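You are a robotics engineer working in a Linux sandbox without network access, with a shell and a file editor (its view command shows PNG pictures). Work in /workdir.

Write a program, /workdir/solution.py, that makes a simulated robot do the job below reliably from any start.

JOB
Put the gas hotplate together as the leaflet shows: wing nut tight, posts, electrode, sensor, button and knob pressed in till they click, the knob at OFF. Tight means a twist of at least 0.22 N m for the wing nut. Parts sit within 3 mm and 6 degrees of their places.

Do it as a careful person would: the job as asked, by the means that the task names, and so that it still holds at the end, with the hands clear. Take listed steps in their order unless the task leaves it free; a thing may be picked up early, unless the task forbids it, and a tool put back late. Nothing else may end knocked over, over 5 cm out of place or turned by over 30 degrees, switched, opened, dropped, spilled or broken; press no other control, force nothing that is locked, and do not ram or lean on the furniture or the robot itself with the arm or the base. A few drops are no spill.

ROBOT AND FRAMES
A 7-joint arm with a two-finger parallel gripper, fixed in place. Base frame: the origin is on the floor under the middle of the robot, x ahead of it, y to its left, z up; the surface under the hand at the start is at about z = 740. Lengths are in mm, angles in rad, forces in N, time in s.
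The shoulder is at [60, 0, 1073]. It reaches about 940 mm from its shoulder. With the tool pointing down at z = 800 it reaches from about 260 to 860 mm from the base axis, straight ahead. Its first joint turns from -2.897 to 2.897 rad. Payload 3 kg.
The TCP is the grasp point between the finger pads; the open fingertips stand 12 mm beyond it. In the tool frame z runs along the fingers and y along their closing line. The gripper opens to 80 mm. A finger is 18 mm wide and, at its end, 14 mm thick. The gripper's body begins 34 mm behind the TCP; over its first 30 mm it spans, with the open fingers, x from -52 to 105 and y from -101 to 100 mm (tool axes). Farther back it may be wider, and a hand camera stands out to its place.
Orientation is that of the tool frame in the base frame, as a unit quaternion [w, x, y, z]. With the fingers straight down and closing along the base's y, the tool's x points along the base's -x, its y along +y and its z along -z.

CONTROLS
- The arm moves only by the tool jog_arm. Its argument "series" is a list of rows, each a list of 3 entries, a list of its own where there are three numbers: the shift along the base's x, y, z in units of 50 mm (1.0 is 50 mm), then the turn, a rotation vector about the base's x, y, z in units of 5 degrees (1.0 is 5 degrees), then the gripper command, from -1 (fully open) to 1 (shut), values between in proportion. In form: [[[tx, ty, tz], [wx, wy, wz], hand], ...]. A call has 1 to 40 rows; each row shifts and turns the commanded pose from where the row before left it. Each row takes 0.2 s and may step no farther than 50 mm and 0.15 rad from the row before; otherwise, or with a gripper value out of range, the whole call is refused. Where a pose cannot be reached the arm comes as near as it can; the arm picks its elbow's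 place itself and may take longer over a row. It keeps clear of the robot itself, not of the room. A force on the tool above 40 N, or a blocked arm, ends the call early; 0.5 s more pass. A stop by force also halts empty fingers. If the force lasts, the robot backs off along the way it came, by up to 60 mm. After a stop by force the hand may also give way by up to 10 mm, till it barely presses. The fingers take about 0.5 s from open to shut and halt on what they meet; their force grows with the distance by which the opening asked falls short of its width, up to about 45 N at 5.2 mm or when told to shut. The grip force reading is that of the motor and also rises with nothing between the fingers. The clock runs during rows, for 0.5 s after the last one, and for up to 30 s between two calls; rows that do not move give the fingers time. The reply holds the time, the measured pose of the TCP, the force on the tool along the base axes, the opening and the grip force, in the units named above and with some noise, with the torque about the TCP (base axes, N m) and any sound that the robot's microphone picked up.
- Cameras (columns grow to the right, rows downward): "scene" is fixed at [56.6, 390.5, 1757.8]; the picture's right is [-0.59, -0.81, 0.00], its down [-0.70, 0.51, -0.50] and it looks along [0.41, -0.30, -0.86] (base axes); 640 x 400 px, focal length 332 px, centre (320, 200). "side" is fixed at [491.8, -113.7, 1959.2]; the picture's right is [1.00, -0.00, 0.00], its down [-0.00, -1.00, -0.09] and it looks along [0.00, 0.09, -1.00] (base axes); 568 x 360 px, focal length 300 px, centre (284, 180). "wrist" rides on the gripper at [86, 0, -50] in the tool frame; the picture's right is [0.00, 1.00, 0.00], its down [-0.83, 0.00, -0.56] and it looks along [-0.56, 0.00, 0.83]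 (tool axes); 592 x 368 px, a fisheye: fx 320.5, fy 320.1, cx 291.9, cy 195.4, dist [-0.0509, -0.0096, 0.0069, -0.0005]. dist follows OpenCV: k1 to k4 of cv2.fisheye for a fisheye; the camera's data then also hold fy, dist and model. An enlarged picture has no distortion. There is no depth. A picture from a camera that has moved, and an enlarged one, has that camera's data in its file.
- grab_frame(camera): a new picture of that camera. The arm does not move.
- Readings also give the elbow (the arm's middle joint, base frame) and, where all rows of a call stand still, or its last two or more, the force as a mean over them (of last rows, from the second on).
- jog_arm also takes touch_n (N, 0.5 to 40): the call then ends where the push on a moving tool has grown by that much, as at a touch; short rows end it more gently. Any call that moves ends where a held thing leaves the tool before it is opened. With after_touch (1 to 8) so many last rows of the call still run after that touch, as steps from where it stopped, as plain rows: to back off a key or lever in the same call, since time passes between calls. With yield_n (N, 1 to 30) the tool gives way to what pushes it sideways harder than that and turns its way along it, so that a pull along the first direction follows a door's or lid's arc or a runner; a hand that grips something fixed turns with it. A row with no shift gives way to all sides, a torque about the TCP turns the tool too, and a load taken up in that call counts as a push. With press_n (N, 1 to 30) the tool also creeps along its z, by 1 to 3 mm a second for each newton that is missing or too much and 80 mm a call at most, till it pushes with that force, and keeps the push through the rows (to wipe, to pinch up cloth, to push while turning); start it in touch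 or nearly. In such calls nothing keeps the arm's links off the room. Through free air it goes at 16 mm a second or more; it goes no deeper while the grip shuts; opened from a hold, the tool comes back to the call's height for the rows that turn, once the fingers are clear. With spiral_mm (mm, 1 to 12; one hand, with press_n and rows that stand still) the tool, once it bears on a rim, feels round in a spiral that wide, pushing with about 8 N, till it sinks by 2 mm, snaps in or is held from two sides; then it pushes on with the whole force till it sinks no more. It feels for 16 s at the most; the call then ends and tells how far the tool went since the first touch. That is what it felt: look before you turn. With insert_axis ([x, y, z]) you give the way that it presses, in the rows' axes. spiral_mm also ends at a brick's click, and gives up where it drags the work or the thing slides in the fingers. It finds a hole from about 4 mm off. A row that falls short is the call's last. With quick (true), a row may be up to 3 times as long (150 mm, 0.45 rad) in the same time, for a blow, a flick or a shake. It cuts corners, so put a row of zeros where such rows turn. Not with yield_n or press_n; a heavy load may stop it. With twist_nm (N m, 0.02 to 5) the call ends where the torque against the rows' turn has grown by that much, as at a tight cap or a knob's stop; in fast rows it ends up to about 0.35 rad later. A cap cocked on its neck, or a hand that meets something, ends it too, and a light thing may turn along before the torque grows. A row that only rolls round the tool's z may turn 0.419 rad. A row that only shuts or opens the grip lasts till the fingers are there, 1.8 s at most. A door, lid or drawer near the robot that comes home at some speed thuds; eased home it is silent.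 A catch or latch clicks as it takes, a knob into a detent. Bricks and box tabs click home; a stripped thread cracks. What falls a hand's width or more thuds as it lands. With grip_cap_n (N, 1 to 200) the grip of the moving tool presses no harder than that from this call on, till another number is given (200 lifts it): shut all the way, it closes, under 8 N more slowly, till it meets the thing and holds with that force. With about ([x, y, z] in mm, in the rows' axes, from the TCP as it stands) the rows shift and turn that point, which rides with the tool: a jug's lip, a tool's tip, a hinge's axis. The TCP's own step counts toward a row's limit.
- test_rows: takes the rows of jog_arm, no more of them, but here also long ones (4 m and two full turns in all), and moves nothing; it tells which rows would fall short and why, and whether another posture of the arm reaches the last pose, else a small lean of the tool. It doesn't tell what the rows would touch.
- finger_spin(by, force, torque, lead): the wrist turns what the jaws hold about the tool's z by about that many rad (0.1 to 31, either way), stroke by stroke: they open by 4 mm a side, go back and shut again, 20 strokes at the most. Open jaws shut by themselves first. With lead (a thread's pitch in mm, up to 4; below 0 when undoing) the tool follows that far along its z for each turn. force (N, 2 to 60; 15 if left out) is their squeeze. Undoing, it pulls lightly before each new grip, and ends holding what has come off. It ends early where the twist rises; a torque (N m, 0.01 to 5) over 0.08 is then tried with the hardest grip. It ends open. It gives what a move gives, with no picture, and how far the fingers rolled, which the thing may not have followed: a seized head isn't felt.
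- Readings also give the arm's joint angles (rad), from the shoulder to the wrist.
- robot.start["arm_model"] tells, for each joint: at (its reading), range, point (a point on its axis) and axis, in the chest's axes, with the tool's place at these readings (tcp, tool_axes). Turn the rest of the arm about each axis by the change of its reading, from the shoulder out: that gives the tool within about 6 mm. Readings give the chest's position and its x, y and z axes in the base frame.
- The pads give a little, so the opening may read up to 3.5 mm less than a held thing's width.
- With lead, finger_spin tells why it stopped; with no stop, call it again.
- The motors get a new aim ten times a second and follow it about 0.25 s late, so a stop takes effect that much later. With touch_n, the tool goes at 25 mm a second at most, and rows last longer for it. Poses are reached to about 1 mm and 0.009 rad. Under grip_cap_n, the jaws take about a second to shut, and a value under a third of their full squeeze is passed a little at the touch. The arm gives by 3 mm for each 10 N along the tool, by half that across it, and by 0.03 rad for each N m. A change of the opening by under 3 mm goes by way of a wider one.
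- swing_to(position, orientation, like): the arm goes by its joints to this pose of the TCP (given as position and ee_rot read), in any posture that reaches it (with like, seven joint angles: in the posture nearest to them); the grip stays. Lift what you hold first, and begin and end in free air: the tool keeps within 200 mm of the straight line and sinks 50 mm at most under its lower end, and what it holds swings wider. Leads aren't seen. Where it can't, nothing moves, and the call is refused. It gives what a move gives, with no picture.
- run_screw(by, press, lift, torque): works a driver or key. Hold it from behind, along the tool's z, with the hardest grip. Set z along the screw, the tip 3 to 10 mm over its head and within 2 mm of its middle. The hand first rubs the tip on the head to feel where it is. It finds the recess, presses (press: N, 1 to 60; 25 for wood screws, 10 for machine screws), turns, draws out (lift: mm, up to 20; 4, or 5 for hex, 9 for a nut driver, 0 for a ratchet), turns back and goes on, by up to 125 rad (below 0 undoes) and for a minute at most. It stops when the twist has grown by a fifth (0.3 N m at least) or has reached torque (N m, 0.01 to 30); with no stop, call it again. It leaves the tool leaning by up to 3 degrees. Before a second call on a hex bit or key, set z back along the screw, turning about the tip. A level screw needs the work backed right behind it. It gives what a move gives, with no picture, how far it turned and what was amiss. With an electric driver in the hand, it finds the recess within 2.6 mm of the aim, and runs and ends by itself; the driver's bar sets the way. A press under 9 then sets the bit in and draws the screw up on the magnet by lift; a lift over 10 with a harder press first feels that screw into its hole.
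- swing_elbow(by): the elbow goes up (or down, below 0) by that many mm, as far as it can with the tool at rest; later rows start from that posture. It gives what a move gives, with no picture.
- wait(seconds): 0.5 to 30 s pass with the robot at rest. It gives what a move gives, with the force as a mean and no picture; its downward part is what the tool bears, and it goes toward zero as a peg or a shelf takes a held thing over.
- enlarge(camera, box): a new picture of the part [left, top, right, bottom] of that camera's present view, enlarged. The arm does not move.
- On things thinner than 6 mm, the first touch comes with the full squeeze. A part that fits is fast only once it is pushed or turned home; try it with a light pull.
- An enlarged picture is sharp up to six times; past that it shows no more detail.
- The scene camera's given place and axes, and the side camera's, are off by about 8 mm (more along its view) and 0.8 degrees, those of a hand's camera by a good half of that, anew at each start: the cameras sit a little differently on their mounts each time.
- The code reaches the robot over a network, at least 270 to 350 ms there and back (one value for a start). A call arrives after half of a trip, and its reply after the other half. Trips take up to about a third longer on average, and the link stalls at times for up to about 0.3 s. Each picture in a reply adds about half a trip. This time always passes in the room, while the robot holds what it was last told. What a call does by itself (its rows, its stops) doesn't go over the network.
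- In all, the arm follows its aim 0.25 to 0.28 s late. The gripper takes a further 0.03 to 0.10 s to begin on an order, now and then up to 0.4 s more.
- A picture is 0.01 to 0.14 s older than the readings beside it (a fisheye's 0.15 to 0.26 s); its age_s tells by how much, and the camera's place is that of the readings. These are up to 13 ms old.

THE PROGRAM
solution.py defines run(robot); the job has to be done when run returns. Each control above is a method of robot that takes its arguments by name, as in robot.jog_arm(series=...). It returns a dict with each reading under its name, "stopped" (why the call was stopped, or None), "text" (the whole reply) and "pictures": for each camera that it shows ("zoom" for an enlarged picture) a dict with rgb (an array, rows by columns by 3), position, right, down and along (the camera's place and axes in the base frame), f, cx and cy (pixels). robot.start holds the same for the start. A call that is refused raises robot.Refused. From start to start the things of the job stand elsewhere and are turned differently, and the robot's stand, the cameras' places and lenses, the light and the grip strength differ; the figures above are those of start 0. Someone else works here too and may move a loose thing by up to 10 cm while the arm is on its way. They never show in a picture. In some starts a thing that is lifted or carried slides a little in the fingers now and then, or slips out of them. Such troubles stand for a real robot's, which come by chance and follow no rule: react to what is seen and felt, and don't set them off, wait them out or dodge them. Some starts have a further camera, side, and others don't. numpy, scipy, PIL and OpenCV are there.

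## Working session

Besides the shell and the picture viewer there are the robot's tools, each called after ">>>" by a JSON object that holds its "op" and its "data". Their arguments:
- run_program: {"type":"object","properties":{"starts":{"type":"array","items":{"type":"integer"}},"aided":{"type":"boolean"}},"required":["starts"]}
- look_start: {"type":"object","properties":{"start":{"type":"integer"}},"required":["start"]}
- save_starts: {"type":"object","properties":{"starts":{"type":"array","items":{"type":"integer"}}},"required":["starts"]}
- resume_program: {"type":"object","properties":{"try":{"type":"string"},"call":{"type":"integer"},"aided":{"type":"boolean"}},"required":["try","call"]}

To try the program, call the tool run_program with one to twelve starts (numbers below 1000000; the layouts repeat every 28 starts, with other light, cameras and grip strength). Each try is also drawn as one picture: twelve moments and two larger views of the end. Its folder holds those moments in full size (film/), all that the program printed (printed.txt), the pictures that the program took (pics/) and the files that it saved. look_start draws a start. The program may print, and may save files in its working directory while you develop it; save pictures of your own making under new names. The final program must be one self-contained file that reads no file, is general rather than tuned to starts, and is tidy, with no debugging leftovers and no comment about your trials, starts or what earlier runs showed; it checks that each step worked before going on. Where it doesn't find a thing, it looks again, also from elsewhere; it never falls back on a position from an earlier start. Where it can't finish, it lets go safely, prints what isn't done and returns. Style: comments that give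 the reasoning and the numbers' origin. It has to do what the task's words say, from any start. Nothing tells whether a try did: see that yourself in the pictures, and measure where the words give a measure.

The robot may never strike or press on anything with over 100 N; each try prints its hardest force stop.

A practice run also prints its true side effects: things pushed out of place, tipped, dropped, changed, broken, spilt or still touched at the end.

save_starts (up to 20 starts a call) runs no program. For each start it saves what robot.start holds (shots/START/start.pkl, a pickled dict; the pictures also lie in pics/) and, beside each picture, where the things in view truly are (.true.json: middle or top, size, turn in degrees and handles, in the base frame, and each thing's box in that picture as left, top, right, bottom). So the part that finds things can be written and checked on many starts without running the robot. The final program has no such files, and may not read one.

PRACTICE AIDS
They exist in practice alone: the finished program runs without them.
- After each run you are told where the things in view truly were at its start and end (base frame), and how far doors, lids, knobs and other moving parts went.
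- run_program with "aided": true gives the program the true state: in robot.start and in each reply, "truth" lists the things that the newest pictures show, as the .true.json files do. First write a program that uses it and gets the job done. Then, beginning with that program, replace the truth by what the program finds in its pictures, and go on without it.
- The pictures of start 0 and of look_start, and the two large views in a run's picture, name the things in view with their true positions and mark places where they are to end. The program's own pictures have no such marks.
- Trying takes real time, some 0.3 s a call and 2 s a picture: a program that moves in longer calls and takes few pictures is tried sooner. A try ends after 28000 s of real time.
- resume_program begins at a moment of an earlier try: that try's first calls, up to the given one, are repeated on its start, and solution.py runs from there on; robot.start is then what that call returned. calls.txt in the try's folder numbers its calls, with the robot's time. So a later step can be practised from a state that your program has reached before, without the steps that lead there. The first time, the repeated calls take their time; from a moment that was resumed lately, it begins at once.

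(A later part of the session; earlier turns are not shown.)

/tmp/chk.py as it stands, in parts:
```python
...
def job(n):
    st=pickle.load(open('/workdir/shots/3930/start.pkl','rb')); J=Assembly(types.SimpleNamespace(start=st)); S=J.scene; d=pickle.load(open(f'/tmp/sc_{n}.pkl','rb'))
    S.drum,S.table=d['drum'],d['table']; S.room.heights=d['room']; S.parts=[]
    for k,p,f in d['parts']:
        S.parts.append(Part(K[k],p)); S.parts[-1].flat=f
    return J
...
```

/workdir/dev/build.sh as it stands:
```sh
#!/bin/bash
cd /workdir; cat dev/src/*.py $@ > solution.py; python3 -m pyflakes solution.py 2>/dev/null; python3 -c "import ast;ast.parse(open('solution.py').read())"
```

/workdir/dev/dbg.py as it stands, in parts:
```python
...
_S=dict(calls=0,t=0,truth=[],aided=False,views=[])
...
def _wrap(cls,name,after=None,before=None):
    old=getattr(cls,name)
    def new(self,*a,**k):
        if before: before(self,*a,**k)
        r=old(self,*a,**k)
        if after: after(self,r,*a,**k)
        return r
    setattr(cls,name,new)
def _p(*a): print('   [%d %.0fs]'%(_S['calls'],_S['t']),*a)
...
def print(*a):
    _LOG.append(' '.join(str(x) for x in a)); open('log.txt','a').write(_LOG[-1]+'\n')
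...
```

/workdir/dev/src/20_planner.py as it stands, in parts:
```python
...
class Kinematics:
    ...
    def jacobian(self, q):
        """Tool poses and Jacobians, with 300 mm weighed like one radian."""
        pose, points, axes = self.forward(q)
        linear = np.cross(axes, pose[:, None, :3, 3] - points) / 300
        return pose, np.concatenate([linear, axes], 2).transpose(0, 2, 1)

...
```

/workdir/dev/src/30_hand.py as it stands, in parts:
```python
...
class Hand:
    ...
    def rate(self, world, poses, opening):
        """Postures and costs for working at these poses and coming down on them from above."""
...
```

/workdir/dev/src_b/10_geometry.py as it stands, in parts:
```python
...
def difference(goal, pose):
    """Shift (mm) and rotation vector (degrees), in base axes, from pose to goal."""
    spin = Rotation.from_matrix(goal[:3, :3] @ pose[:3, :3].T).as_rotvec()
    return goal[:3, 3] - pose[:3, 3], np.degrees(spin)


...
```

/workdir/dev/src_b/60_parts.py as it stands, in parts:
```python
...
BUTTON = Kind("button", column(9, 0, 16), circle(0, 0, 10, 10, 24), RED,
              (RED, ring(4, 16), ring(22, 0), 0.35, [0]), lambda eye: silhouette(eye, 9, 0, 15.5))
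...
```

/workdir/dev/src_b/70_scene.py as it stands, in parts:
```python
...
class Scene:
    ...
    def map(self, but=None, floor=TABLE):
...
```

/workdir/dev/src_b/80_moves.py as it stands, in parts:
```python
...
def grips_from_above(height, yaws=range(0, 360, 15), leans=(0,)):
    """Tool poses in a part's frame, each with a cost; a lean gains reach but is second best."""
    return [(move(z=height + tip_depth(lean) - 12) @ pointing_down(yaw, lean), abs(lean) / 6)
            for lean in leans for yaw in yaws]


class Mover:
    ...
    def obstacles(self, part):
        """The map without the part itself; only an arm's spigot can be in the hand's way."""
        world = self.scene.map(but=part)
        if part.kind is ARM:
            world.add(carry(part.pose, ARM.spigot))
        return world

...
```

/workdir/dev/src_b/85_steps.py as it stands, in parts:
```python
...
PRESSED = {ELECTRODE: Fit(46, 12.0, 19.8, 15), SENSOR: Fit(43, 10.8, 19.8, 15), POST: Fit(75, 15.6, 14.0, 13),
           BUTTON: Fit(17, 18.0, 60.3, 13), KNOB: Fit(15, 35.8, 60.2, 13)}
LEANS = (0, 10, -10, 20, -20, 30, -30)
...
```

```bash
cd /workdir; for r in 052 053; do echo == $r; ls runs/${r}_start3930; cat runs/${r}_start3930/printed.txt | cut -c1-260 | tail -40; done; cat dev/replay.py dev/dbg.py dev/late.py dev/only.py
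```

```text
== 052
calls.txt
film
film.png
log.txt
pics
printed.txt
solution.py
['!!!  part = self.ready(kind, [self.scene.drum @ move(*place, how.raised)])\n  File "solution.py", line 1990, in ready\n    part = self.scene.locate(kind, seats)\n  File "solution.py", line 2437, in new\n    r=old(self,*a,**k)\n  File "solution.py", line 1543
== 053
calls.txt
film
film.png
log.txt
pics
printed.txt
solution.py
['!!! OVER BUDGET'] drops 0 troubles 0    [26 1344s] end cpu 2 mem 184
exec(open('/workdir/dev/off.py').read())
import re,json
def pic(f):
    p=json.load(open(f[:-4]+'.json')); p['rgb']=np.array(Image.open(f).convert('RGB')); return p
class Run:
    def __init__(s,d):
        import os; s.d=d; s.log=open(d+'/log.txt').read().split('\n') if os.path.exists(d+'/log.txt') else None
        calls=[l.split() for l in open(d+'/calls.txt') if l[0].isdigit()]
        F=sorted((f for f in glob.glob(d+'/pics/*.png') if '/000_' not in f),key=lambda f:int(f.split('/')[-1].split('_')[0])); n=[int(c[0]) for c in calls if c[3] in('grab_frame','enlarge')]
        assert len(F)==len(n); s.files=dict(zip(n,F))
        if s.log is None:
            s.mount=np.eye(4); V=[s.view(k) for k in n[:8]]
            s.drum,sup,s.mount=fit(V[3:]+V[:3],drum_outline,spot_drum(V[0]),(20,20,.3,.01,.01,5),(12,9,6,4,2.5,2.5,1.5,1,1,.7),mount=np.eye(4)); return
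        m=[l for l in s.log if 'mount' in l][0]; a=[float(x) for x in re.findall(r'-?\d+\.\d*',m.split('] ',1)[1])]
        s.drum=upright(*a[:4]); s.mount=twist(a[4:10]); s.table=s.drum@move(*a[10:12])
    def view(s,k,width=80,tool=None):
        p=pic(s.files[k]); v=View(p,s.mount,types.SimpleNamespace(pose=np.eye(4),width=width))
        if 'dist' in p: tool=v.nominal@inverse(CAMERA)
        return View(p,s.mount,types.SimpleNamespace(pose=move(z=5000) if tool is None else tool,width=width))
    def views(s,a,b,**k): return [s.view(n,**k) for n in s.files if a<=n<=b]


# ---- dev instrumentation
import time as _time, traceback as _tb, pickle as _pk
np.set_printoptions(precision=1,suppress=True,linewidth=220)
_S=dict(calls=0,t=0,truth=[],aided=False,views=[])
_T0=_time.time()
class _Over(BaseException): pass
def _wrap(cls,name,after=None,before=None):
    old=getattr(cls,name)
    def new(self,*a,**k):
        if before: before(self,*a,**k)
        r=old(self,*a,**k)
        if after: after(self,r,*a,**k)
        return r
    setattr(cls,name,new)
def _p(*a): print('   [%d %.0fs]'%(_S['calls'],_S['t']),*a)
class _Robot:
    def __init__(s,r): s._r=r; s.start=r.start; s.Refused=r.Refused; _S['aided']='truth' in r.start
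    def __getattr__(s,n):
        f=getattr(s._r,n)
        def g(**k):
            r=f(**k); _S['calls']+=1
            if _S['calls']>_S.get('budget',900) or _time.time()-_T0>_S.get('wall',4500): raise _Over()
            _S['t']=r.get('time_s',_S['t'])
            _S['tq']=r.get('wrist_torque',_S.get('tq'))
            if 'truth' in r: _S['truth']=r['truth']
            for l in r['text'].split('\n'):
                if l.startswith('heard') : _p(l)
            if r['stopped'] and 'touch_n' not in k: _p(n,'STOPPED',r['stopped'])
            if n=='finger_spin' or 'spiral_mm' in k: _p(n,[l for l in r['text'].split('\n') if not l.startswith(('joint','elbow','chest','ee_rot','time'))])
            return r
        return g
_NAMES={'hub':'hub','cover':'cover','wing nut':'wing nut','button':'spark button','knob':'knob','post':'post','electrode':'electrode','sensor':'sensor','burner arm':'burner arm','plate':'crepe'}
def _true(kind,pose):
    if not _S['aided'] or kind.name not in _NAMES: return ''
    c=carry(pose,(0,0,-5.5) if kind is ARM else (0,0,(kind.solid[:,2].min()*(kind in PEGS)+kind.solid[:,2].max())/2))
    T=[t for t in _S['truth'] if _NAMES[kind.name] in t['name']]
    if not T: return 'no truth'
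    t=min(T,key=lambda t:length(np.array(t['centre'])-c))
    return 'true-est %s yaw %s/%.0f tilt %s/%.0f'%(np.array(t['centre'])-c,t['yaw'],yaw_of(pose),t['tilt'],tilt_of(pose))
def _loc(S,p): return carry(inverse(S.drum),p.centre).round()
_wrap(Scene,'calibrate',lambda s,r,v:_p('drum',s.drum[:3,3],'%.2f'%yaw_of(s.drum),'mount',s.eye.mount[:3,3],difference(s.eye.mount,np.eye(4))[1],'table',carry(inverse(s.drum),s.table[:3,3])))
_wrap(Scene,'take_stock',lambda s,r,v:_p('stock',' '.join('%s%s'%(p.kind.name[-4:],_loc(s,p)[:2].astype(int)) for p in s.parts if not p.fitted)))
_wrap(Scene,'locate',lambda s,p,*a,**k:(p.kind is not PLATE or len(s.all(POST))==sum(q.fitted for q in s.all(POST))) and _p('located',p.kind.name,_loc(s,p),('roll %d flat %s'%(ARM.uppermost(p.pose),p.flat)) if p.kind is ARM else '',_true(p.kind,p.pose)))
_wrap(Scene,'search',lambda s,r,k,v,w,c=None,reach=0,**kw:(c is not None and (not r or reach>50)) and _p('search',k.name,reach,len(r)))
_wrap(Scene,'check_drum',lambda s,r:_p('drum',s.drum[:3,3],'%.2f'%yaw_of(s.drum)))
_wrap(Mover,'lower',lambda s,r,g,f,**k:(k.get('step')!=5 or r>1.5) and _p('lower %.1f N gap %.1f'%(f,r),s.hand.force,'w',s.hand.width))
def _g(s,part,T,w): _p('grasp',part.kind.name,'cost %.1f tilt %.0f open %.0f'%(T.cost,180-tilt_of(T.pose),T.opening),'askew' if T.askew else '')
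_wrap(Mover,'grasp',lambda s,r,*a:_p('held w',s.hand.width),_g)
def _f(s,goal,part,*a):
    if _S['aided']:
        s.hand.robot.grab_frame(camera='wrist'); _p('in hand',_true(part.kind,s.hand.pose@inverse(s.grip)),'w',s.hand.width)
_wrap(Mover,'fetch',_f)
_wrap(Assembly,'plan_arm',lambda s,r,a:_p('plan',r[0]))
_run=run
def run(robot):
    t0=_time.process_time()
    try: _run(_Robot(robot))
    except _Over: print('!!! OVER BUDGET')
    except Exception: print(_tb.format_exc()[-1500:])
    import resource; _p('end cpu %.0f mem %d'%(_time.process_time()-t0,resource.getrusage(0).ru_maxrss/1000))
_wrap(Scene,'check_plate',lambda s,r,p:_p('check plate',difference(r,p.pose),_true(PLATE,p.pose)))
_ach=achieve
def achieve(job,name,step):
    _S['budget']=min(_S['calls']+_S.get('per step',480),1600)
    try: ok=_ach(job,name,step)
    except Exception:
        print(_tb.format_exc()[-900:]); ok=False
        job.mover.held=None; job.hand.release(60); job.hand.rise(60)
    if not ok: print('!!! GAVE UP',name)
    return ok

_wrap(Assembly,'fit_nut',lambda s,r:_p('nut end z %.1f'%s.hand.pose[2,3]))
_wrap(Mover,'feel_for_hole',lambda s,r,*a:_p('spiral gap %.1f'%r))
def _rec(s):
    e=__import__('sys').exc_info()[1]
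    if e is not None and not isinstance(e,Trouble): print('!!! '+_tb.format_exc()[-900:])
    if s.held is not None and s.hand.load is None:
        D=inverse(s.scene.drum); _p('DROP',s.held.kind.name,'hand',carry(D,s.hand.pose[:3,3]).round(),'from',carry(D,s.origin[0][:3,3]).round())
        if _S['aided']:
            T=[]
            for c in ('scene','wrist'):
                T+=[(tuple(carry(D,t['centre']).round()),t['tilt']) for t in s.hand.robot.grab_frame(camera=c)['truth'] if _NAMES[s.held.kind.name] in t['name']]
            known=[carry(D,p.centre) for p in s.scene.all(s.held.kind)]
            _p('  now',[(np.array(c),t) for c,t in set(T) if all(length((k-c)[:2])>10 for k in known)])
_wrap(Mover,'recover',None,_rec)
import builtins as _b, collections as _c
_LOG=[]
def print(*a):
    _LOG.append(' '.join(str(x) for x in a)); open('log.txt','a').write(_LOG[-1]+'\n')
_run2=run
def run(robot):
    open('log.txt','w').close()
    _run2(robot)
    _b.print([l[-200:] for l in _LOG if l.startswith(('!!!','Not done'))][:2], 'drops',sum('DROP' in l for l in _LOG),'troubles',sum(not l.startswith((' ','!','T')) and not l.endswith('done') for l in _LOG),_LOG[-1])
import zlib as _z
def _hunted(s,r,views,ground,drum,centre,reach,seats):
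    kind=[k for k in BODIES if BODIES[k] is s][0]; J=_S['job']; T=[]
    if _S['aided']: T=[t for t in J.hand.robot.grab_frame(camera='wrist')['truth'] if _NAMES[kind.name] in t['name']]; _S['truth']=T
    _S['hunts']=_S.get('hunts',0)+1
    if _S['hunts']<60: open('hunt%02d.pkl'%_S['hunts'],'wb').write(_z.compress(_pk.dumps(dict(kind=kind.name,views=[dict(lens={k:x for k,x in v.lens.items() if k!='rgb'},rgb=v.rgb,pose=v.pose,open=v.open) for v in views],ground=ground.heights,dark=drum,centre=centre,reach=reach,seats=list(seats),truth=T,drum=J.scene.drum)),1))
    _p('find',_S['hunts'],kind.name,reach,len(views),'%.2f'%r[0][0],carry(inverse(J.scene.drum),carry(r[0][1],s.middle)).round(),_true(kind,r[0][1]))
_wrap(Body,'find',_hunted)
_wrap(Assembly,'look_round',None,lambda s:_S.update(job=s))
_wrap(Assembly,'set_upright',None,lambda s,p:_p('set upright',p.kind.name,'tilt %.0f'%tilt_of(p.pose)))
_wrap(Scene,'still_there',lambda s,r,p:r or _p('doubt',_true(p.kind,p.pose)))
_wrap(Mover,'drag',None,lambda s,p,d:d and _p('drag',p.kind.name,'cost %.1f tilt %.0f'%(d.cost,180-tilt_of(d.pose)),d.shift@s.scene.drum[:3,:3]))
def _pic(s,v,*a,**k): _S['view']=v
_wrap(Eye,'picture',_pic)
def _dumpst(s,r,p):
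    v=_S['view']
    if p.kind is ARM or not r: open('still%04d.pkl'%_S['calls'],'wb').write(_z.compress(_pk.dumps(dict(kind=p.kind.name,ok=r,pose=p.pose,views=[dict(lens={k:x for k,x in v.lens.items() if k!='rgb'},rgb=v.rgb,pose=v.pose,open=v.open)])),1))
_wrap(Scene,'still_there',_dumpst)
_wrap(Hand,'rise',lambda s,r,h,**k:h==-1.8 and _p('press',s.force))
_wrap(Scene,'measure',lambda s,r,p:p.kind is PLATE and not s.homes.get('seen') and (s.homes.update(seen=1),_p('plate at',_true(PLATE,p.pose))))
_wrap(Assembly,'fit_knob',lambda s,r:_p('knob yaw off %.1f'%wrapped(yaw_of(KNOB.refine([_S['view']],s.scene.all(KNOB)[0].pose)[0])-yaw_of(s.scene.drum)-180)))

_ls=leaflet_steps
def leaflet_steps(job): return [s for s in _ls(job) if not s[0].startswith(('burner','cover','wing'))]

def leaflet_steps(job):
    def near():
        for a in job.scene.all(ARM): a.put_off=1
        job.fit_arms(1)
    return [("survey",job.look_round),("hub",job.fit_hub),("arm",near)]
_wrap(Hand,'go',lambda s,r,*g,**k:abs(s.q[4])>1.5 and _p('go',r,'err',*difference(g[-1],s.pose),'q',(s.q*10)))
_wrap(Hand,'swing',lambda s,r,g,q:abs(q[4])>1.5 and _p('swing err',*difference(g,s.pose),'dq',(s.q-q)*10))
```

```bash
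cd /workdir; cat > /tmp/chk2.py <<'E'
exec(open('/tmp/chk.py').read().split("for n in sys.argv")[0])
for n in sys.argv[1:]:
    J=job(n); S=J.scene; M=J.mover; H=J.hand
    p=[p for p in S.parts if p.kind is BUTTON][0]
    how=PRESSED[BUTTON]
    g=grips_from_above(how.height,leans=LEANS); names=[(l,y) for l in LEANS for y in range(0,360,15)]
    G,c=map(np.array,zip(*g)); poses=p.pose@G
    q,e=H.rate(M.obstacles(p),poses,how.width+9)
    print(n,p.centre, H.kin.low.round(2).tolist(),H.kin.high.round(2).tolist())
    for k in np.argsort(c+e)[:14]:
        if np.isfinite(e[k]): print('  ',names[k],round(c[k],1),round(e[k],1),q[k].round(2).tolist(), 'z',poses[k][:3,2].round(2).tolist(), round(np.linalg.svd(H.kin.jacobian(q[k][None])[1],compute_uv=False)[0,-1],3))
E
python3 /tmp/chk2.py 3930 4493 24 26
```

```text
3930 [ 266.7 -252.2  750. ] [-2.86, -1.73, -2.86, 0.1, -2.86, -0.58, -3.65] [2.86, 1.73, 2.86, 3.04, 2.86, 3.12, 2.08]
   (-30, 15) 5.0 4.1 [-0.48, 0.3, -0.34, 2.76, 2.62, 0.46, -2.86] z [0.43, -0.25, -0.87] 0.295
   (-20, 0) 3.3 16.9 [-0.05, 0.41, -0.6, 2.68, 2.55, 0.27, -2.32] z [0.24, -0.24, -0.94] 0.244
   (20, 180) 3.3 16.9 [-0.05, 0.41, -0.6, 2.68, 2.55, 0.27, 0.82] z [0.24, -0.24, -0.94] 0.244
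   (-20, 345) 3.3 17.5 [0.29, 0.55, -0.8, 2.69, 2.51, 0.29, -1.83] z [0.17, -0.3, -0.94] 0.279
   (20, 165) 3.3 17.5 [0.29, 0.55, -0.8, 2.69, 2.51, 0.29, 1.31] z [0.17, -0.3, -0.94] 0.279
   (20, 195) 3.3 17.9 [-0.5, 0.33, -0.25, 2.67, 2.48, 0.24, 0.47] z [0.3, -0.17, -0.94] 0.209
   (-20, 15) 3.3 17.9 [-0.5, 0.33, -0.25, 2.67, 2.48, 0.24, -2.67] z [0.3, -0.17, -0.94] 0.209
   (30, 195) 5.0 17.7 [-0.62, 0.29, -0.22, 2.75, 2.64, 0.44, 0.22] z [0.43, -0.25, -0.87] 0.286
   (-30, 0) 5.0 18.4 [-2.54, 0.91, 1.01, 2.81, -2.66, 0.62, 1.61] z [0.35, -0.35, -0.87] 0.374
   (30, 180) 5.0 19.3 [-2.37, 0.74, 0.98, 2.78, -2.73, 0.53, -1.26] z [0.35, -0.35, -0.87] 0.38
   (-30, 345) 5.0 19.3 [0.81, 0.96, -1.0, 2.8, 2.65, 0.59, -1.48] z [0.25, -0.43, -0.87] 0.372
   (30, 165) 5.0 19.7 [0.74, 0.88, -0.99, 2.79, 2.68, 0.55, 1.54] z [0.25, -0.43, -0.87] 0.375
4493 [367.4 -19.7 750. ] [-2.86, -1.73, -2.86, 0.1, -2.86, -0.58, -3.65] [2.86, 1.73, 2.86, 3.04, 2.86, 3.12, 2.08]
   (30, 105) 5.0 3.9 [0.05, 0.27, -0.03, 2.78, -1.67, 0.5, -0.2] z [0.14, -0.48, -0.87] 0.261
   (20, 90) 3.3 6.0 [-0.25, 0.27, 0.14, 2.77, -1.44, 0.39, -0.29] z [0.01, -0.34, -0.94] 0.217
   (20, 120) 3.3 6.1 [-0.31, 0.28, 0.16, 2.76, -1.95, 0.33, -0.34] z [0.18, -0.29, -0.94] 0.208
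   (20, 135) 3.3 6.2 [-0.05, 0.29, -0.08, 2.72, -2.26, 0.24, -0.26] z [0.25, -0.24, -0.94] 0.182
   (30, 90) 5.0 4.5 [-0.12, 0.28, 0.15, 2.76, -1.4, 0.57, -0.2] z [0.01, -0.5, -0.87] 0.289
   (30, 120) 5.0 4.7 [0.05, 0.26, -0.06, 2.78, -1.98, 0.47, -0.16] z [0.26, -0.43, -0.87] 0.256
   (30, 150) 5.0 4.7 [-0.32, 0.26, 0.24, 2.8, -2.57, 0.48, -0.2] z [0.44, -0.24, -0.87] 0.293
   (20, 105) 3.3 6.7 [-0.26, 0.27, 0.13, 2.77, -1.69, 0.36, -0.32] z [0.1, -0.33, -0.94] 0.209
   (30, 135) 5.0 5.1 [0.15, 0.27, -0.17, 2.78, -2.3, 0.42, -0.09] z [0.36, -0.35, -0.87] 0.249
   (-20, 300) 3.3 16.8 [1.1, 0.61, -0.62, 2.62, 2.33, -0.01, -0.74] z [0.18, -0.29, -0.94] 0.193
   (-20, 330) 3.3 17.0 [1.32, 0.66, -0.86, 2.72, 2.46, 0.27, -1.34] z [0.3, -0.16, -0.94] 0.291
   (10, 165) 1.7 18.8 [0.5, 0.39, -0.29, 2.64, 2.36, 0.04, 1.27] z [0.17, -0.04, -0.98] 0.143
   (20, 150) 3.3 17.4 [1.19, 0.58, -0.8, 2.69, 2.58, 0.2, 1.58] z [0.3, -0.16, -0.94] 0.282
   (-30, 300) 5.0 16.1 [1.42, 0.83, -0.74, 2.64, 2.33, 0.03, -0.48] z [0.26, -0.43, -0.87] 0.242
24 [ 268.5 -243.5  750. ] [-2.86, -1.73, -2.86, 0.1, -2.86, -0.58, -3.65] [2.86, 1.73, 2.86, 3.04, 2.86, 3.12, 2.08]
   (-20, 315) 3.3 5.5 [-2.57, 1.24, 1.17, 2.87, -2.22, 1.27, 1.99] z [-0.0, -0.34, -0.94] 0.418
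   (20, 135) 3.3 5.8 [-1.23, 0.3, 0.25, 2.72, -2.15, 0.31, -0.44] z [-0.0, -0.34, -0.94] 0.215
   (30, 150) 5.0 4.4 [-1.07, 0.28, 0.18, 2.76, -2.55, 0.46, -0.2] z [0.13, -0.48, -0.87] 0.284
   (30, 135) 5.0 4.6 [-0.79, 0.28, -0.05, 2.75, -2.26, 0.44, -0.16] z [-0.0, -0.5, -0.87] 0.257
   (20, 120) 3.3 6.6 [-1.07, 0.29, 0.13, 2.73, -1.9, 0.32, -0.38] z [-0.09, -0.33, -0.94] 0.204
   (30, 120) 5.0 5.2 [-0.75, 0.28, -0.06, 2.75, -1.94, 0.46, -0.2] z [-0.13, -0.48, -0.87] 0.254
   (30, 105) 5.0 7.5 [-0.75, 0.28, -0.04, 2.75, -1.63, 0.49, -0.23] z [-0.25, -0.43, -0.87] 0.263
   (10, 120) 1.7 11.0 [-1.0, 0.32, -0.05, 2.71, -1.71, 0.11, -0.65] z [-0.05, -0.17, -0.98] 0.117
   (-10, 300) 1.7 12.0 [-0.19, 0.39, -0.64, 2.92, -0.39, -0.2, 1.44] z [-0.05, -0.17, -0.98] 0.228
   (-20, 330) 3.3 16.5 [0.46, 0.64, -0.83, 2.68, 2.45, 0.24, -1.36] z [0.09, -0.33, -0.94] 0.277
   (-20, 345) 3.3 16.7 [0.36, 0.56, -0.82, 2.7, 2.51, 0.3, -1.79] z [0.17, -0.3, -0.94] 0.286
   (20, 165) 3.3 16.7 [0.36, 0.56, -0.82, 2.7, 2.51, 0.3, 1.35] z [0.17, -0.3, -0.94] 0.286
   (-10, 345) 1.7 18.5 [-0.37, 0.4, -0.22, 2.6, 2.33, 0.01, -1.86] z [0.09, -0.15, -0.98] 0.133
   (20, 180) 3.3 17.0 [0.02, 0.41, -0.64, 2.7, 2.56, 0.28, 0.85] z [0.24, -0.24, -0.94] 0.251
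26 [332.5  10.1 750. ] [-2.86, -1.73, -2.86, 0.1, -2.86, -0.58, -3.65] [2.86, 1.73, 2.86, 3.04, 2.86, 3.12, 2.08]
   (30, 75) 5.0 5.0 [-0.05, 0.26, 0.19, 2.81, -1.1, 0.6, -0.11] z [-0.13, -0.48, -0.87] 0.297
   (20, 345) 3.3 7.8 [0.33, 0.24, -0.25, 2.84, 0.42, 0.44, -0.07] z [-0.33, 0.09, -0.94] 0.273
   (0, 90) 0.0 19.3 [0.17, 0.42, -0.34, 2.62, -2.33, -0.19, 0.62] z [-0.0, 0.0, -1.0] 0.126
   (0, 180) 0.0 19.3 [-0.1, 0.42, 0.34, 2.62, 2.33, -0.19, 1.02] z [-0.0, 0.0, -1.0] 0.126
   (0, 0) 0.0 19.3 [-0.1, 0.42, 0.34, 2.62, 2.33, -0.19, -2.12] z [-0.0, 0.0, -1.0] 0.126
   (0, 345) 0.0 19.3 [-0.1, 0.42, 0.34, 2.62, 2.33, -0.19, -1.86] z [-0.0, 0.0, -1.0] 0.126
   (0, 270) 0.0 19.3 [-0.1, 0.42, 0.34, 2.62, 2.33, -0.19, -0.55] z [-0.0, 0.0, -1.0] 0.126
   (-10, 285) 1.7 18.3 [0.57, 0.43, -0.14, 2.64, 2.3, -0.15, -0.55] z [0.05, -0.17, -0.98] 0.12
   (-10, 315) 1.7 18.4 [0.87, 0.43, -0.42, 2.7, 2.36, 0.01, -1.1] z [0.12, -0.12, -0.98] 0.152
   (-10, 300) 1.7 18.5 [0.75, 0.43, -0.31, 2.68, 2.32, -0.07, -0.8] z [0.09, -0.15, -0.98] 0.13
   (10, 135) 1.7 19.0 [0.72, 0.42, -0.36, 2.65, 2.61, -0.04, 1.71] z [0.12, -0.12, -0.98] 0.174
   (-20, 315) 3.3 17.3 [1.49, 0.67, -0.78, 2.76, 2.41, 0.15, -0.81] z [0.24, -0.24, -0.94] 0.26
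   (-20, 300) 3.3 17.6 [1.27, 0.6, -0.62, 2.7, 2.34, -0.01, -0.56] z [0.17, -0.3, -0.94] 0.198
   (-20, 330) 3.3 18.1 [1.61, 0.71, -0.88, 2.81, 2.47, 0.3, -1.08] z [0.3, -0.17, -0.94] 0.307
```

```bash
cd /workdir; cat > dev/btn.py <<'E'

_ls=leaflet_steps
def leaflet_steps(job):
    steps=[s for s in _ls(job) if s[0] in ('survey','post','button')]
    return steps[:-1]+[('mark',lambda:_S.update(btn=1,budget=_S['calls']+120,**{'per step':120}))]+steps[-1:]
_wrap(Hand,'go',lambda s,r,*g,**k:_S.get('btn') and _p('go',r,s.pose[:3,3],'err',*difference(g[-1],s.pose),'q',(s.q*10)))
_wrap(Hand,'swing',lambda s,r,g,q:_S.get('btn') and _p('swing',s.pose[:3,3],'err',*difference(g,s.pose),'q',s.q*10,'dq',(s.q-q)*10))
_wrap(Hand,'set_out',lambda s,r,*a:_S.get('btn') and _p('set out',len(r[0]),len(r[1])))
E
dev/build.sh dev/dbg.py dev/btn.py
```

```text
(no output)
```

>>> {"op": "run_program", "data": {"starts": [3930,38,24,26]}}

```text
start 3930: the program ran to its end; ended at 234 s after 124 calls; force stops 0; side effects: none; picture: runs/054_start3930/film.png
truly, at the start (base frame, mm): gas hotplate drum middle [415.0, -401.0, 784.0], turned -135.0 degrees; burner hub middle [439.0, -124.0, 754.0], turned -90.0 degrees; burner arm middle [140.0, -466.0, 747.0], turned 27.0 degrees; burner arm middle [274.0, -450.0, 751.0], turned -43.0 degrees; burner arm middle [180.0, -736.0, 747.0], turned -53.0 degrees; burner arm middle [201.0, -540.0, 762.0], turned -107.0 degrees; burner arm middle [347.0, -732.0, 751.0], turned -4.0 degrees; burner arm middle [396.0, -647.0, 754.0], turned -44.0 degrees; burner cover middle [656.0, 21.0, 745.0], turned -142.0 degrees; crepe plate middle [732.0, -145.0, 752.0], turned -138.0 degrees; wing nut middle [555.0, -35.0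, 749.0], turned 78.0 degrees; plate post middle [194.0, -668.0, 788.0], turned -135.0 degrees; plate post middle [226.0, -700.0, 788.0], turned -135.0 degrees; plate post middle [258.0, -732.0, 788.0], turned -135.0 degrees; spark electrode middle [163.0, -636.0, 776.0], turned -135.0 degrees; flame sensor middle [131.0, -605.0, 776.0], turned -135.0 degrees
truly, at the end (base frame, mm): gas hotplate drum middle [415.0, -401.0, 784.0], turned -135.0 degrees; burner hub middle [439.0, -124.0, 754.0], turned -90.0 degrees; burner arm middle [140.0, -466.0, 747.0], turned 27.0 degrees; burner arm middle [274.0, -450.0, 751.0], turned -43.0 degrees; burner arm middle [180.0, -736.0, 747.0], turned -53.0 degrees; burner arm middle [201.0, -540.0, 762.0], turned -107.0 degrees; burner arm middle [347.0, -732.0, 751.0], turned -4.0 degrees; burner arm middle [396.0, -647.0, 754.0], turned -44.0 degrees; burner cover middle [656.0, 21.0, 745.0], turned -142.0 degrees; crepe plate middle [732.0, -145.0, 752.0], turned -138.0 degrees; wing nut middle [555.0, -35.0, 749.0], turned 78.0 degrees; plate post middle [525.0, -511.0, 802.0], turned 14.0 degrees; plate post middle [328.0, -458.0, 802.0], turned -165.0 degrees; plate post middle [473.0, -314.0, 802.0], turned 90.0 degrees; spark electrode middle [163.0, -636.0, 776.0], turned -135.0 degrees; flame sensor middle [131.0, -605.0, 776.0], turned -135.0 degrees
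[] drops 0 troubles 1    [124 234s] end cpu 30 mem 229

start 38: the program ran to its end; ended at 212 s after 110 calls; force stops 0; side effects: none; picture: runs/054_start38/film.png
truly, at the start (base frame, mm): gas hotplate drum middle [415.0, -401.0, 784.0], turned -135.0 degrees; burner hub middle [439.0, -124.0, 754.0], turned -90.0 degrees; burner arm middle [140.0, -466.0, 747.0], turned 27.0 degrees; burner arm middle [274.0, -450.0, 751.0], turned -43.0 degrees; burner arm middle [180.0, -736.0, 747.0], turned -53.0 degrees; burner arm middle [201.0, -540.0, 762.0], turned -107.0 degrees; burner arm middle [347.0, -732.0, 751.0], turned -4.0 degrees; burner arm middle [396.0, -647.0, 754.0], turned -44.0 degrees; burner cover middle [656.0, 21.0, 745.0], turned -142.0 degrees; crepe plate middle [732.0, -145.0, 752.0], turned -138.0 degrees; wing nut middle [555.0, -35.0, 749.0], turned 78.0 degrees; plate post middle [194.0, -668.0, 788.0], turned -135.0 degrees; plate post middle [226.0, -700.0, 788.0], turned -135.0 degrees; plate post middle [258.0, -732.0, 788.0], turned -135.0 degrees; spark electrode middle [163.0, -636.0, 776.0], turned -135.0 degrees; flame sensor middle [131.0, -605.0, 776.0], turned -135.0 degrees
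truly, at the end (base frame, mm): gas hotplate drum middle [415.0, -401.0, 784.0], turned -135.0 degrees; burner hub middle [439.0, -124.0, 754.0], turned -90.0 degrees; burner arm middle [140.0, -466.0, 747.0], turned 27.0 degrees; burner arm middle [274.0, -450.0, 751.0], turned -43.0 degrees; burner arm middle [180.0, -736.0, 747.0], turned -53.0 degrees; burner arm middle [201.0, -540.0, 762.0], turned -107.0 degrees; burner arm middle [347.0, -732.0, 751.0], turned -4.0 degrees; burner arm middle [396.0, -647.0, 754.0], turned -44.0 degrees; burner cover middle [656.0, 21.0, 745.0], turned -142.0 degrees; crepe plate middle [732.0, -145.0, 752.0], turned -138.0 degrees; wing nut middle [555.0, -35.0, 749.0], turned 78.0 degrees; plate post middle [525.0, -511.0, 802.0], turned 14.0 degrees; plate post middle [328.0, -458.0, 802.0], turned -165.0 degrees; plate post middle [473.0, -314.0, 802.0], turned 88.0 degrees; spark electrode middle [162.0, -637.0, 776.0], turned -135.0 degrees; flame sensor middle [130.0, -605.0, 776.0], turned -135.0 degrees
[] drops 0 troubles 0    [110 212s] end cpu 29 mem 229

start 24: the program ran to its end; ended at 229 s after 113 calls; force stops 0; side effects: none; picture: runs/054_start24/film.png
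truly, at the start (base frame, mm): gas hotplate drum middle [379.0, -436.0, 784.0], turned -135.0 degrees; burner hub middle [405.0, -172.0, 754.0], turned 25.0 degrees; burner arm middle [94.0, -514.0, 751.0], turned 134.0 degrees; burner arm middle [118.0, -463.0, 747.0], turned 150.0 degrees; burner arm middle [222.0, -606.0, 762.0], turned -136.0 degrees; burner arm middle [347.0, -768.0, 747.0], turned -177.0 degrees; burner arm middle [9.0, -588.0, 747.0], turned 48.0 degrees; burner arm middle [224.0, -563.0, 760.0], turned 41.0 degrees; burner cover middle [633.0, 76.0, 745.0], turned -68.0 degrees; crepe plate middle [685.0, -207.0, 752.0], turned -137.0 degrees; wing nut middle [509.0, -115.0, 749.0], turned -88.0 degrees; plate post middle [148.0, -713.0, 788.0], turned -131.0 degrees; plate post middle [182.0, -743.0, 788.0], turned -131.0 degrees; plate post middle [216.0, -772.0, 788.0], turned -131.0 degrees; spark electrode middle [114.0, -684.0, 776.0], turned -131.0 degrees; flame sensor middle [80.0, -654.0, 776.0], turned -131.0 degrees
truly, at the end (base frame, mm): gas hotplate drum middle [379.0, -436.0, 784.0], turned -135.0 degrees; burner hub middle [405.0, -172.0, 754.0], turned 25.0 degrees; burner arm middle [94.0, -514.0, 751.0], turned 134.0 degrees; burner arm middle [118.0, -463.0, 747.0], turned 150.0 degrees; burner arm middle [222.0, -606.0, 762.0], turned -136.0 degrees; burner arm middle [347.0, -768.0, 747.0], turned -177.0 degrees; burner arm middle [9.0, -588.0, 747.0], turned 48.0 degrees; burner arm middle [224.0, -563.0, 760.0], turned 41.0 degrees; burner cover middle [633.0, 76.0, 745.0], turned -68.0 degrees; crepe plate middle [685.0, -207.0, 752.0], turned -137.0 degrees; wing nut middle [509.0, -115.0, 749.0], turned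 -88.0 degrees; plate post middle [490.0, -547.0, 802.0], turned 19.0 degrees; plate post middle [293.0, -494.0, 802.0], turned -131.0 degrees; plate post middle [437.0, -349.0, 802.0], turned 64.0 degrees; spark electrode middle [114.0, -684.0, 776.0], turned -131.0 degrees; flame sensor middle [80.0, -654.0, 776.0], turned -131.0 degrees
[] drops 0 troubles 0    [113 229s] end cpu 29 mem 229

start 26: the program ran to its end; ended at 213 s after 108 calls; force stops 0; side effects: none; picture: runs/054_start26/film.png
truly, at the start (base frame, mm): gas hotplate drum middle [541.0, -97.0, 784.0], turned -90.0 degrees; burner hub middle [349.0, 123.0, 754.0], turned 151.0 degrees; burner arm middle [471.0, -502.0, 747.0], turned -9.0 degrees; burner arm middle [735.0, -310.0, 747.0], turned 33.0 degrees; burner arm middle [528.0, -314.0, 762.0], turned -92.0 degrees; burner arm middle [723.0, -477.0, 747.0], turned 67.0 degrees; burner arm middle [368.0, -442.0, 747.0], turned 133.0 degrees; burner arm middle [663.0, -527.0, 747.0], turned 52.0 degrees; burner cover middle [338.0, 300.0, 745.0], turned -86.0 degrees; crepe plate middle [547.0, 303.0, 752.0], turned -91.0 degrees; wing nut middle [368.0, 207.0, 749.0], turned 53.0 degrees; plate post middle [558.0, -427.0, 788.0], turned -93.0 degrees; plate post middle [603.0, -429.0, 788.0], turned -93.0 degrees; plate post middle [648.0, -431.0, 788.0], turned -93.0 degrees; spark electrode middle [513.0, -425.0, 776.0], turned -93.0 degrees; flame sensor middle [468.0, -423.0, 776.0], turned -93.0 degrees
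truly, at the end (base frame, mm): gas hotplate drum middle [541.0, -97.0, 784.0], turned -90.0 degrees; burner hub middle [349.0, 123.0, 754.0], turned 151.0 degrees; burner arm middle [471.0, -502.0, 747.0], turned -9.0 degrees; burner arm middle [735.0, -310.0, 747.0], turned 33.0 degrees; burner arm middle [528.0, -314.0, 762.0], turned -92.0 degrees; burner arm middle [723.0, -477.0, 747.0], turned 67.0 degrees; burner arm middle [368.0, -442.0, 747.0], turned 133.0 degrees; burner arm middle [663.0, -527.0, 747.0], turned 52.0 degrees; burner cover middle [338.0, 300.0, 745.0], turned -86.0 degrees; crepe plate middle [547.0, 303.0, 752.0], turned -91.0 degrees; wing nut middle [368.0, 207.0, 749.0], turned 53.0 degrees; plate post middle [698.0, -96.0, 802.0], turned -78.0 degrees; plate post middle [521.0, -199.0, 802.0], turned -48.0 degrees; plate post middle [520.0, 5.0, 802.0], turned 148.0 degrees; spark electrode middle [514.0, -425.0, 776.0], turned -93.0 degrees; flame sensor middle [469.0, -423.0, 776.0], turned -93.0 degrees
[] drops 0 troubles 0    [108 213s] end cpu 30 mem 229
```

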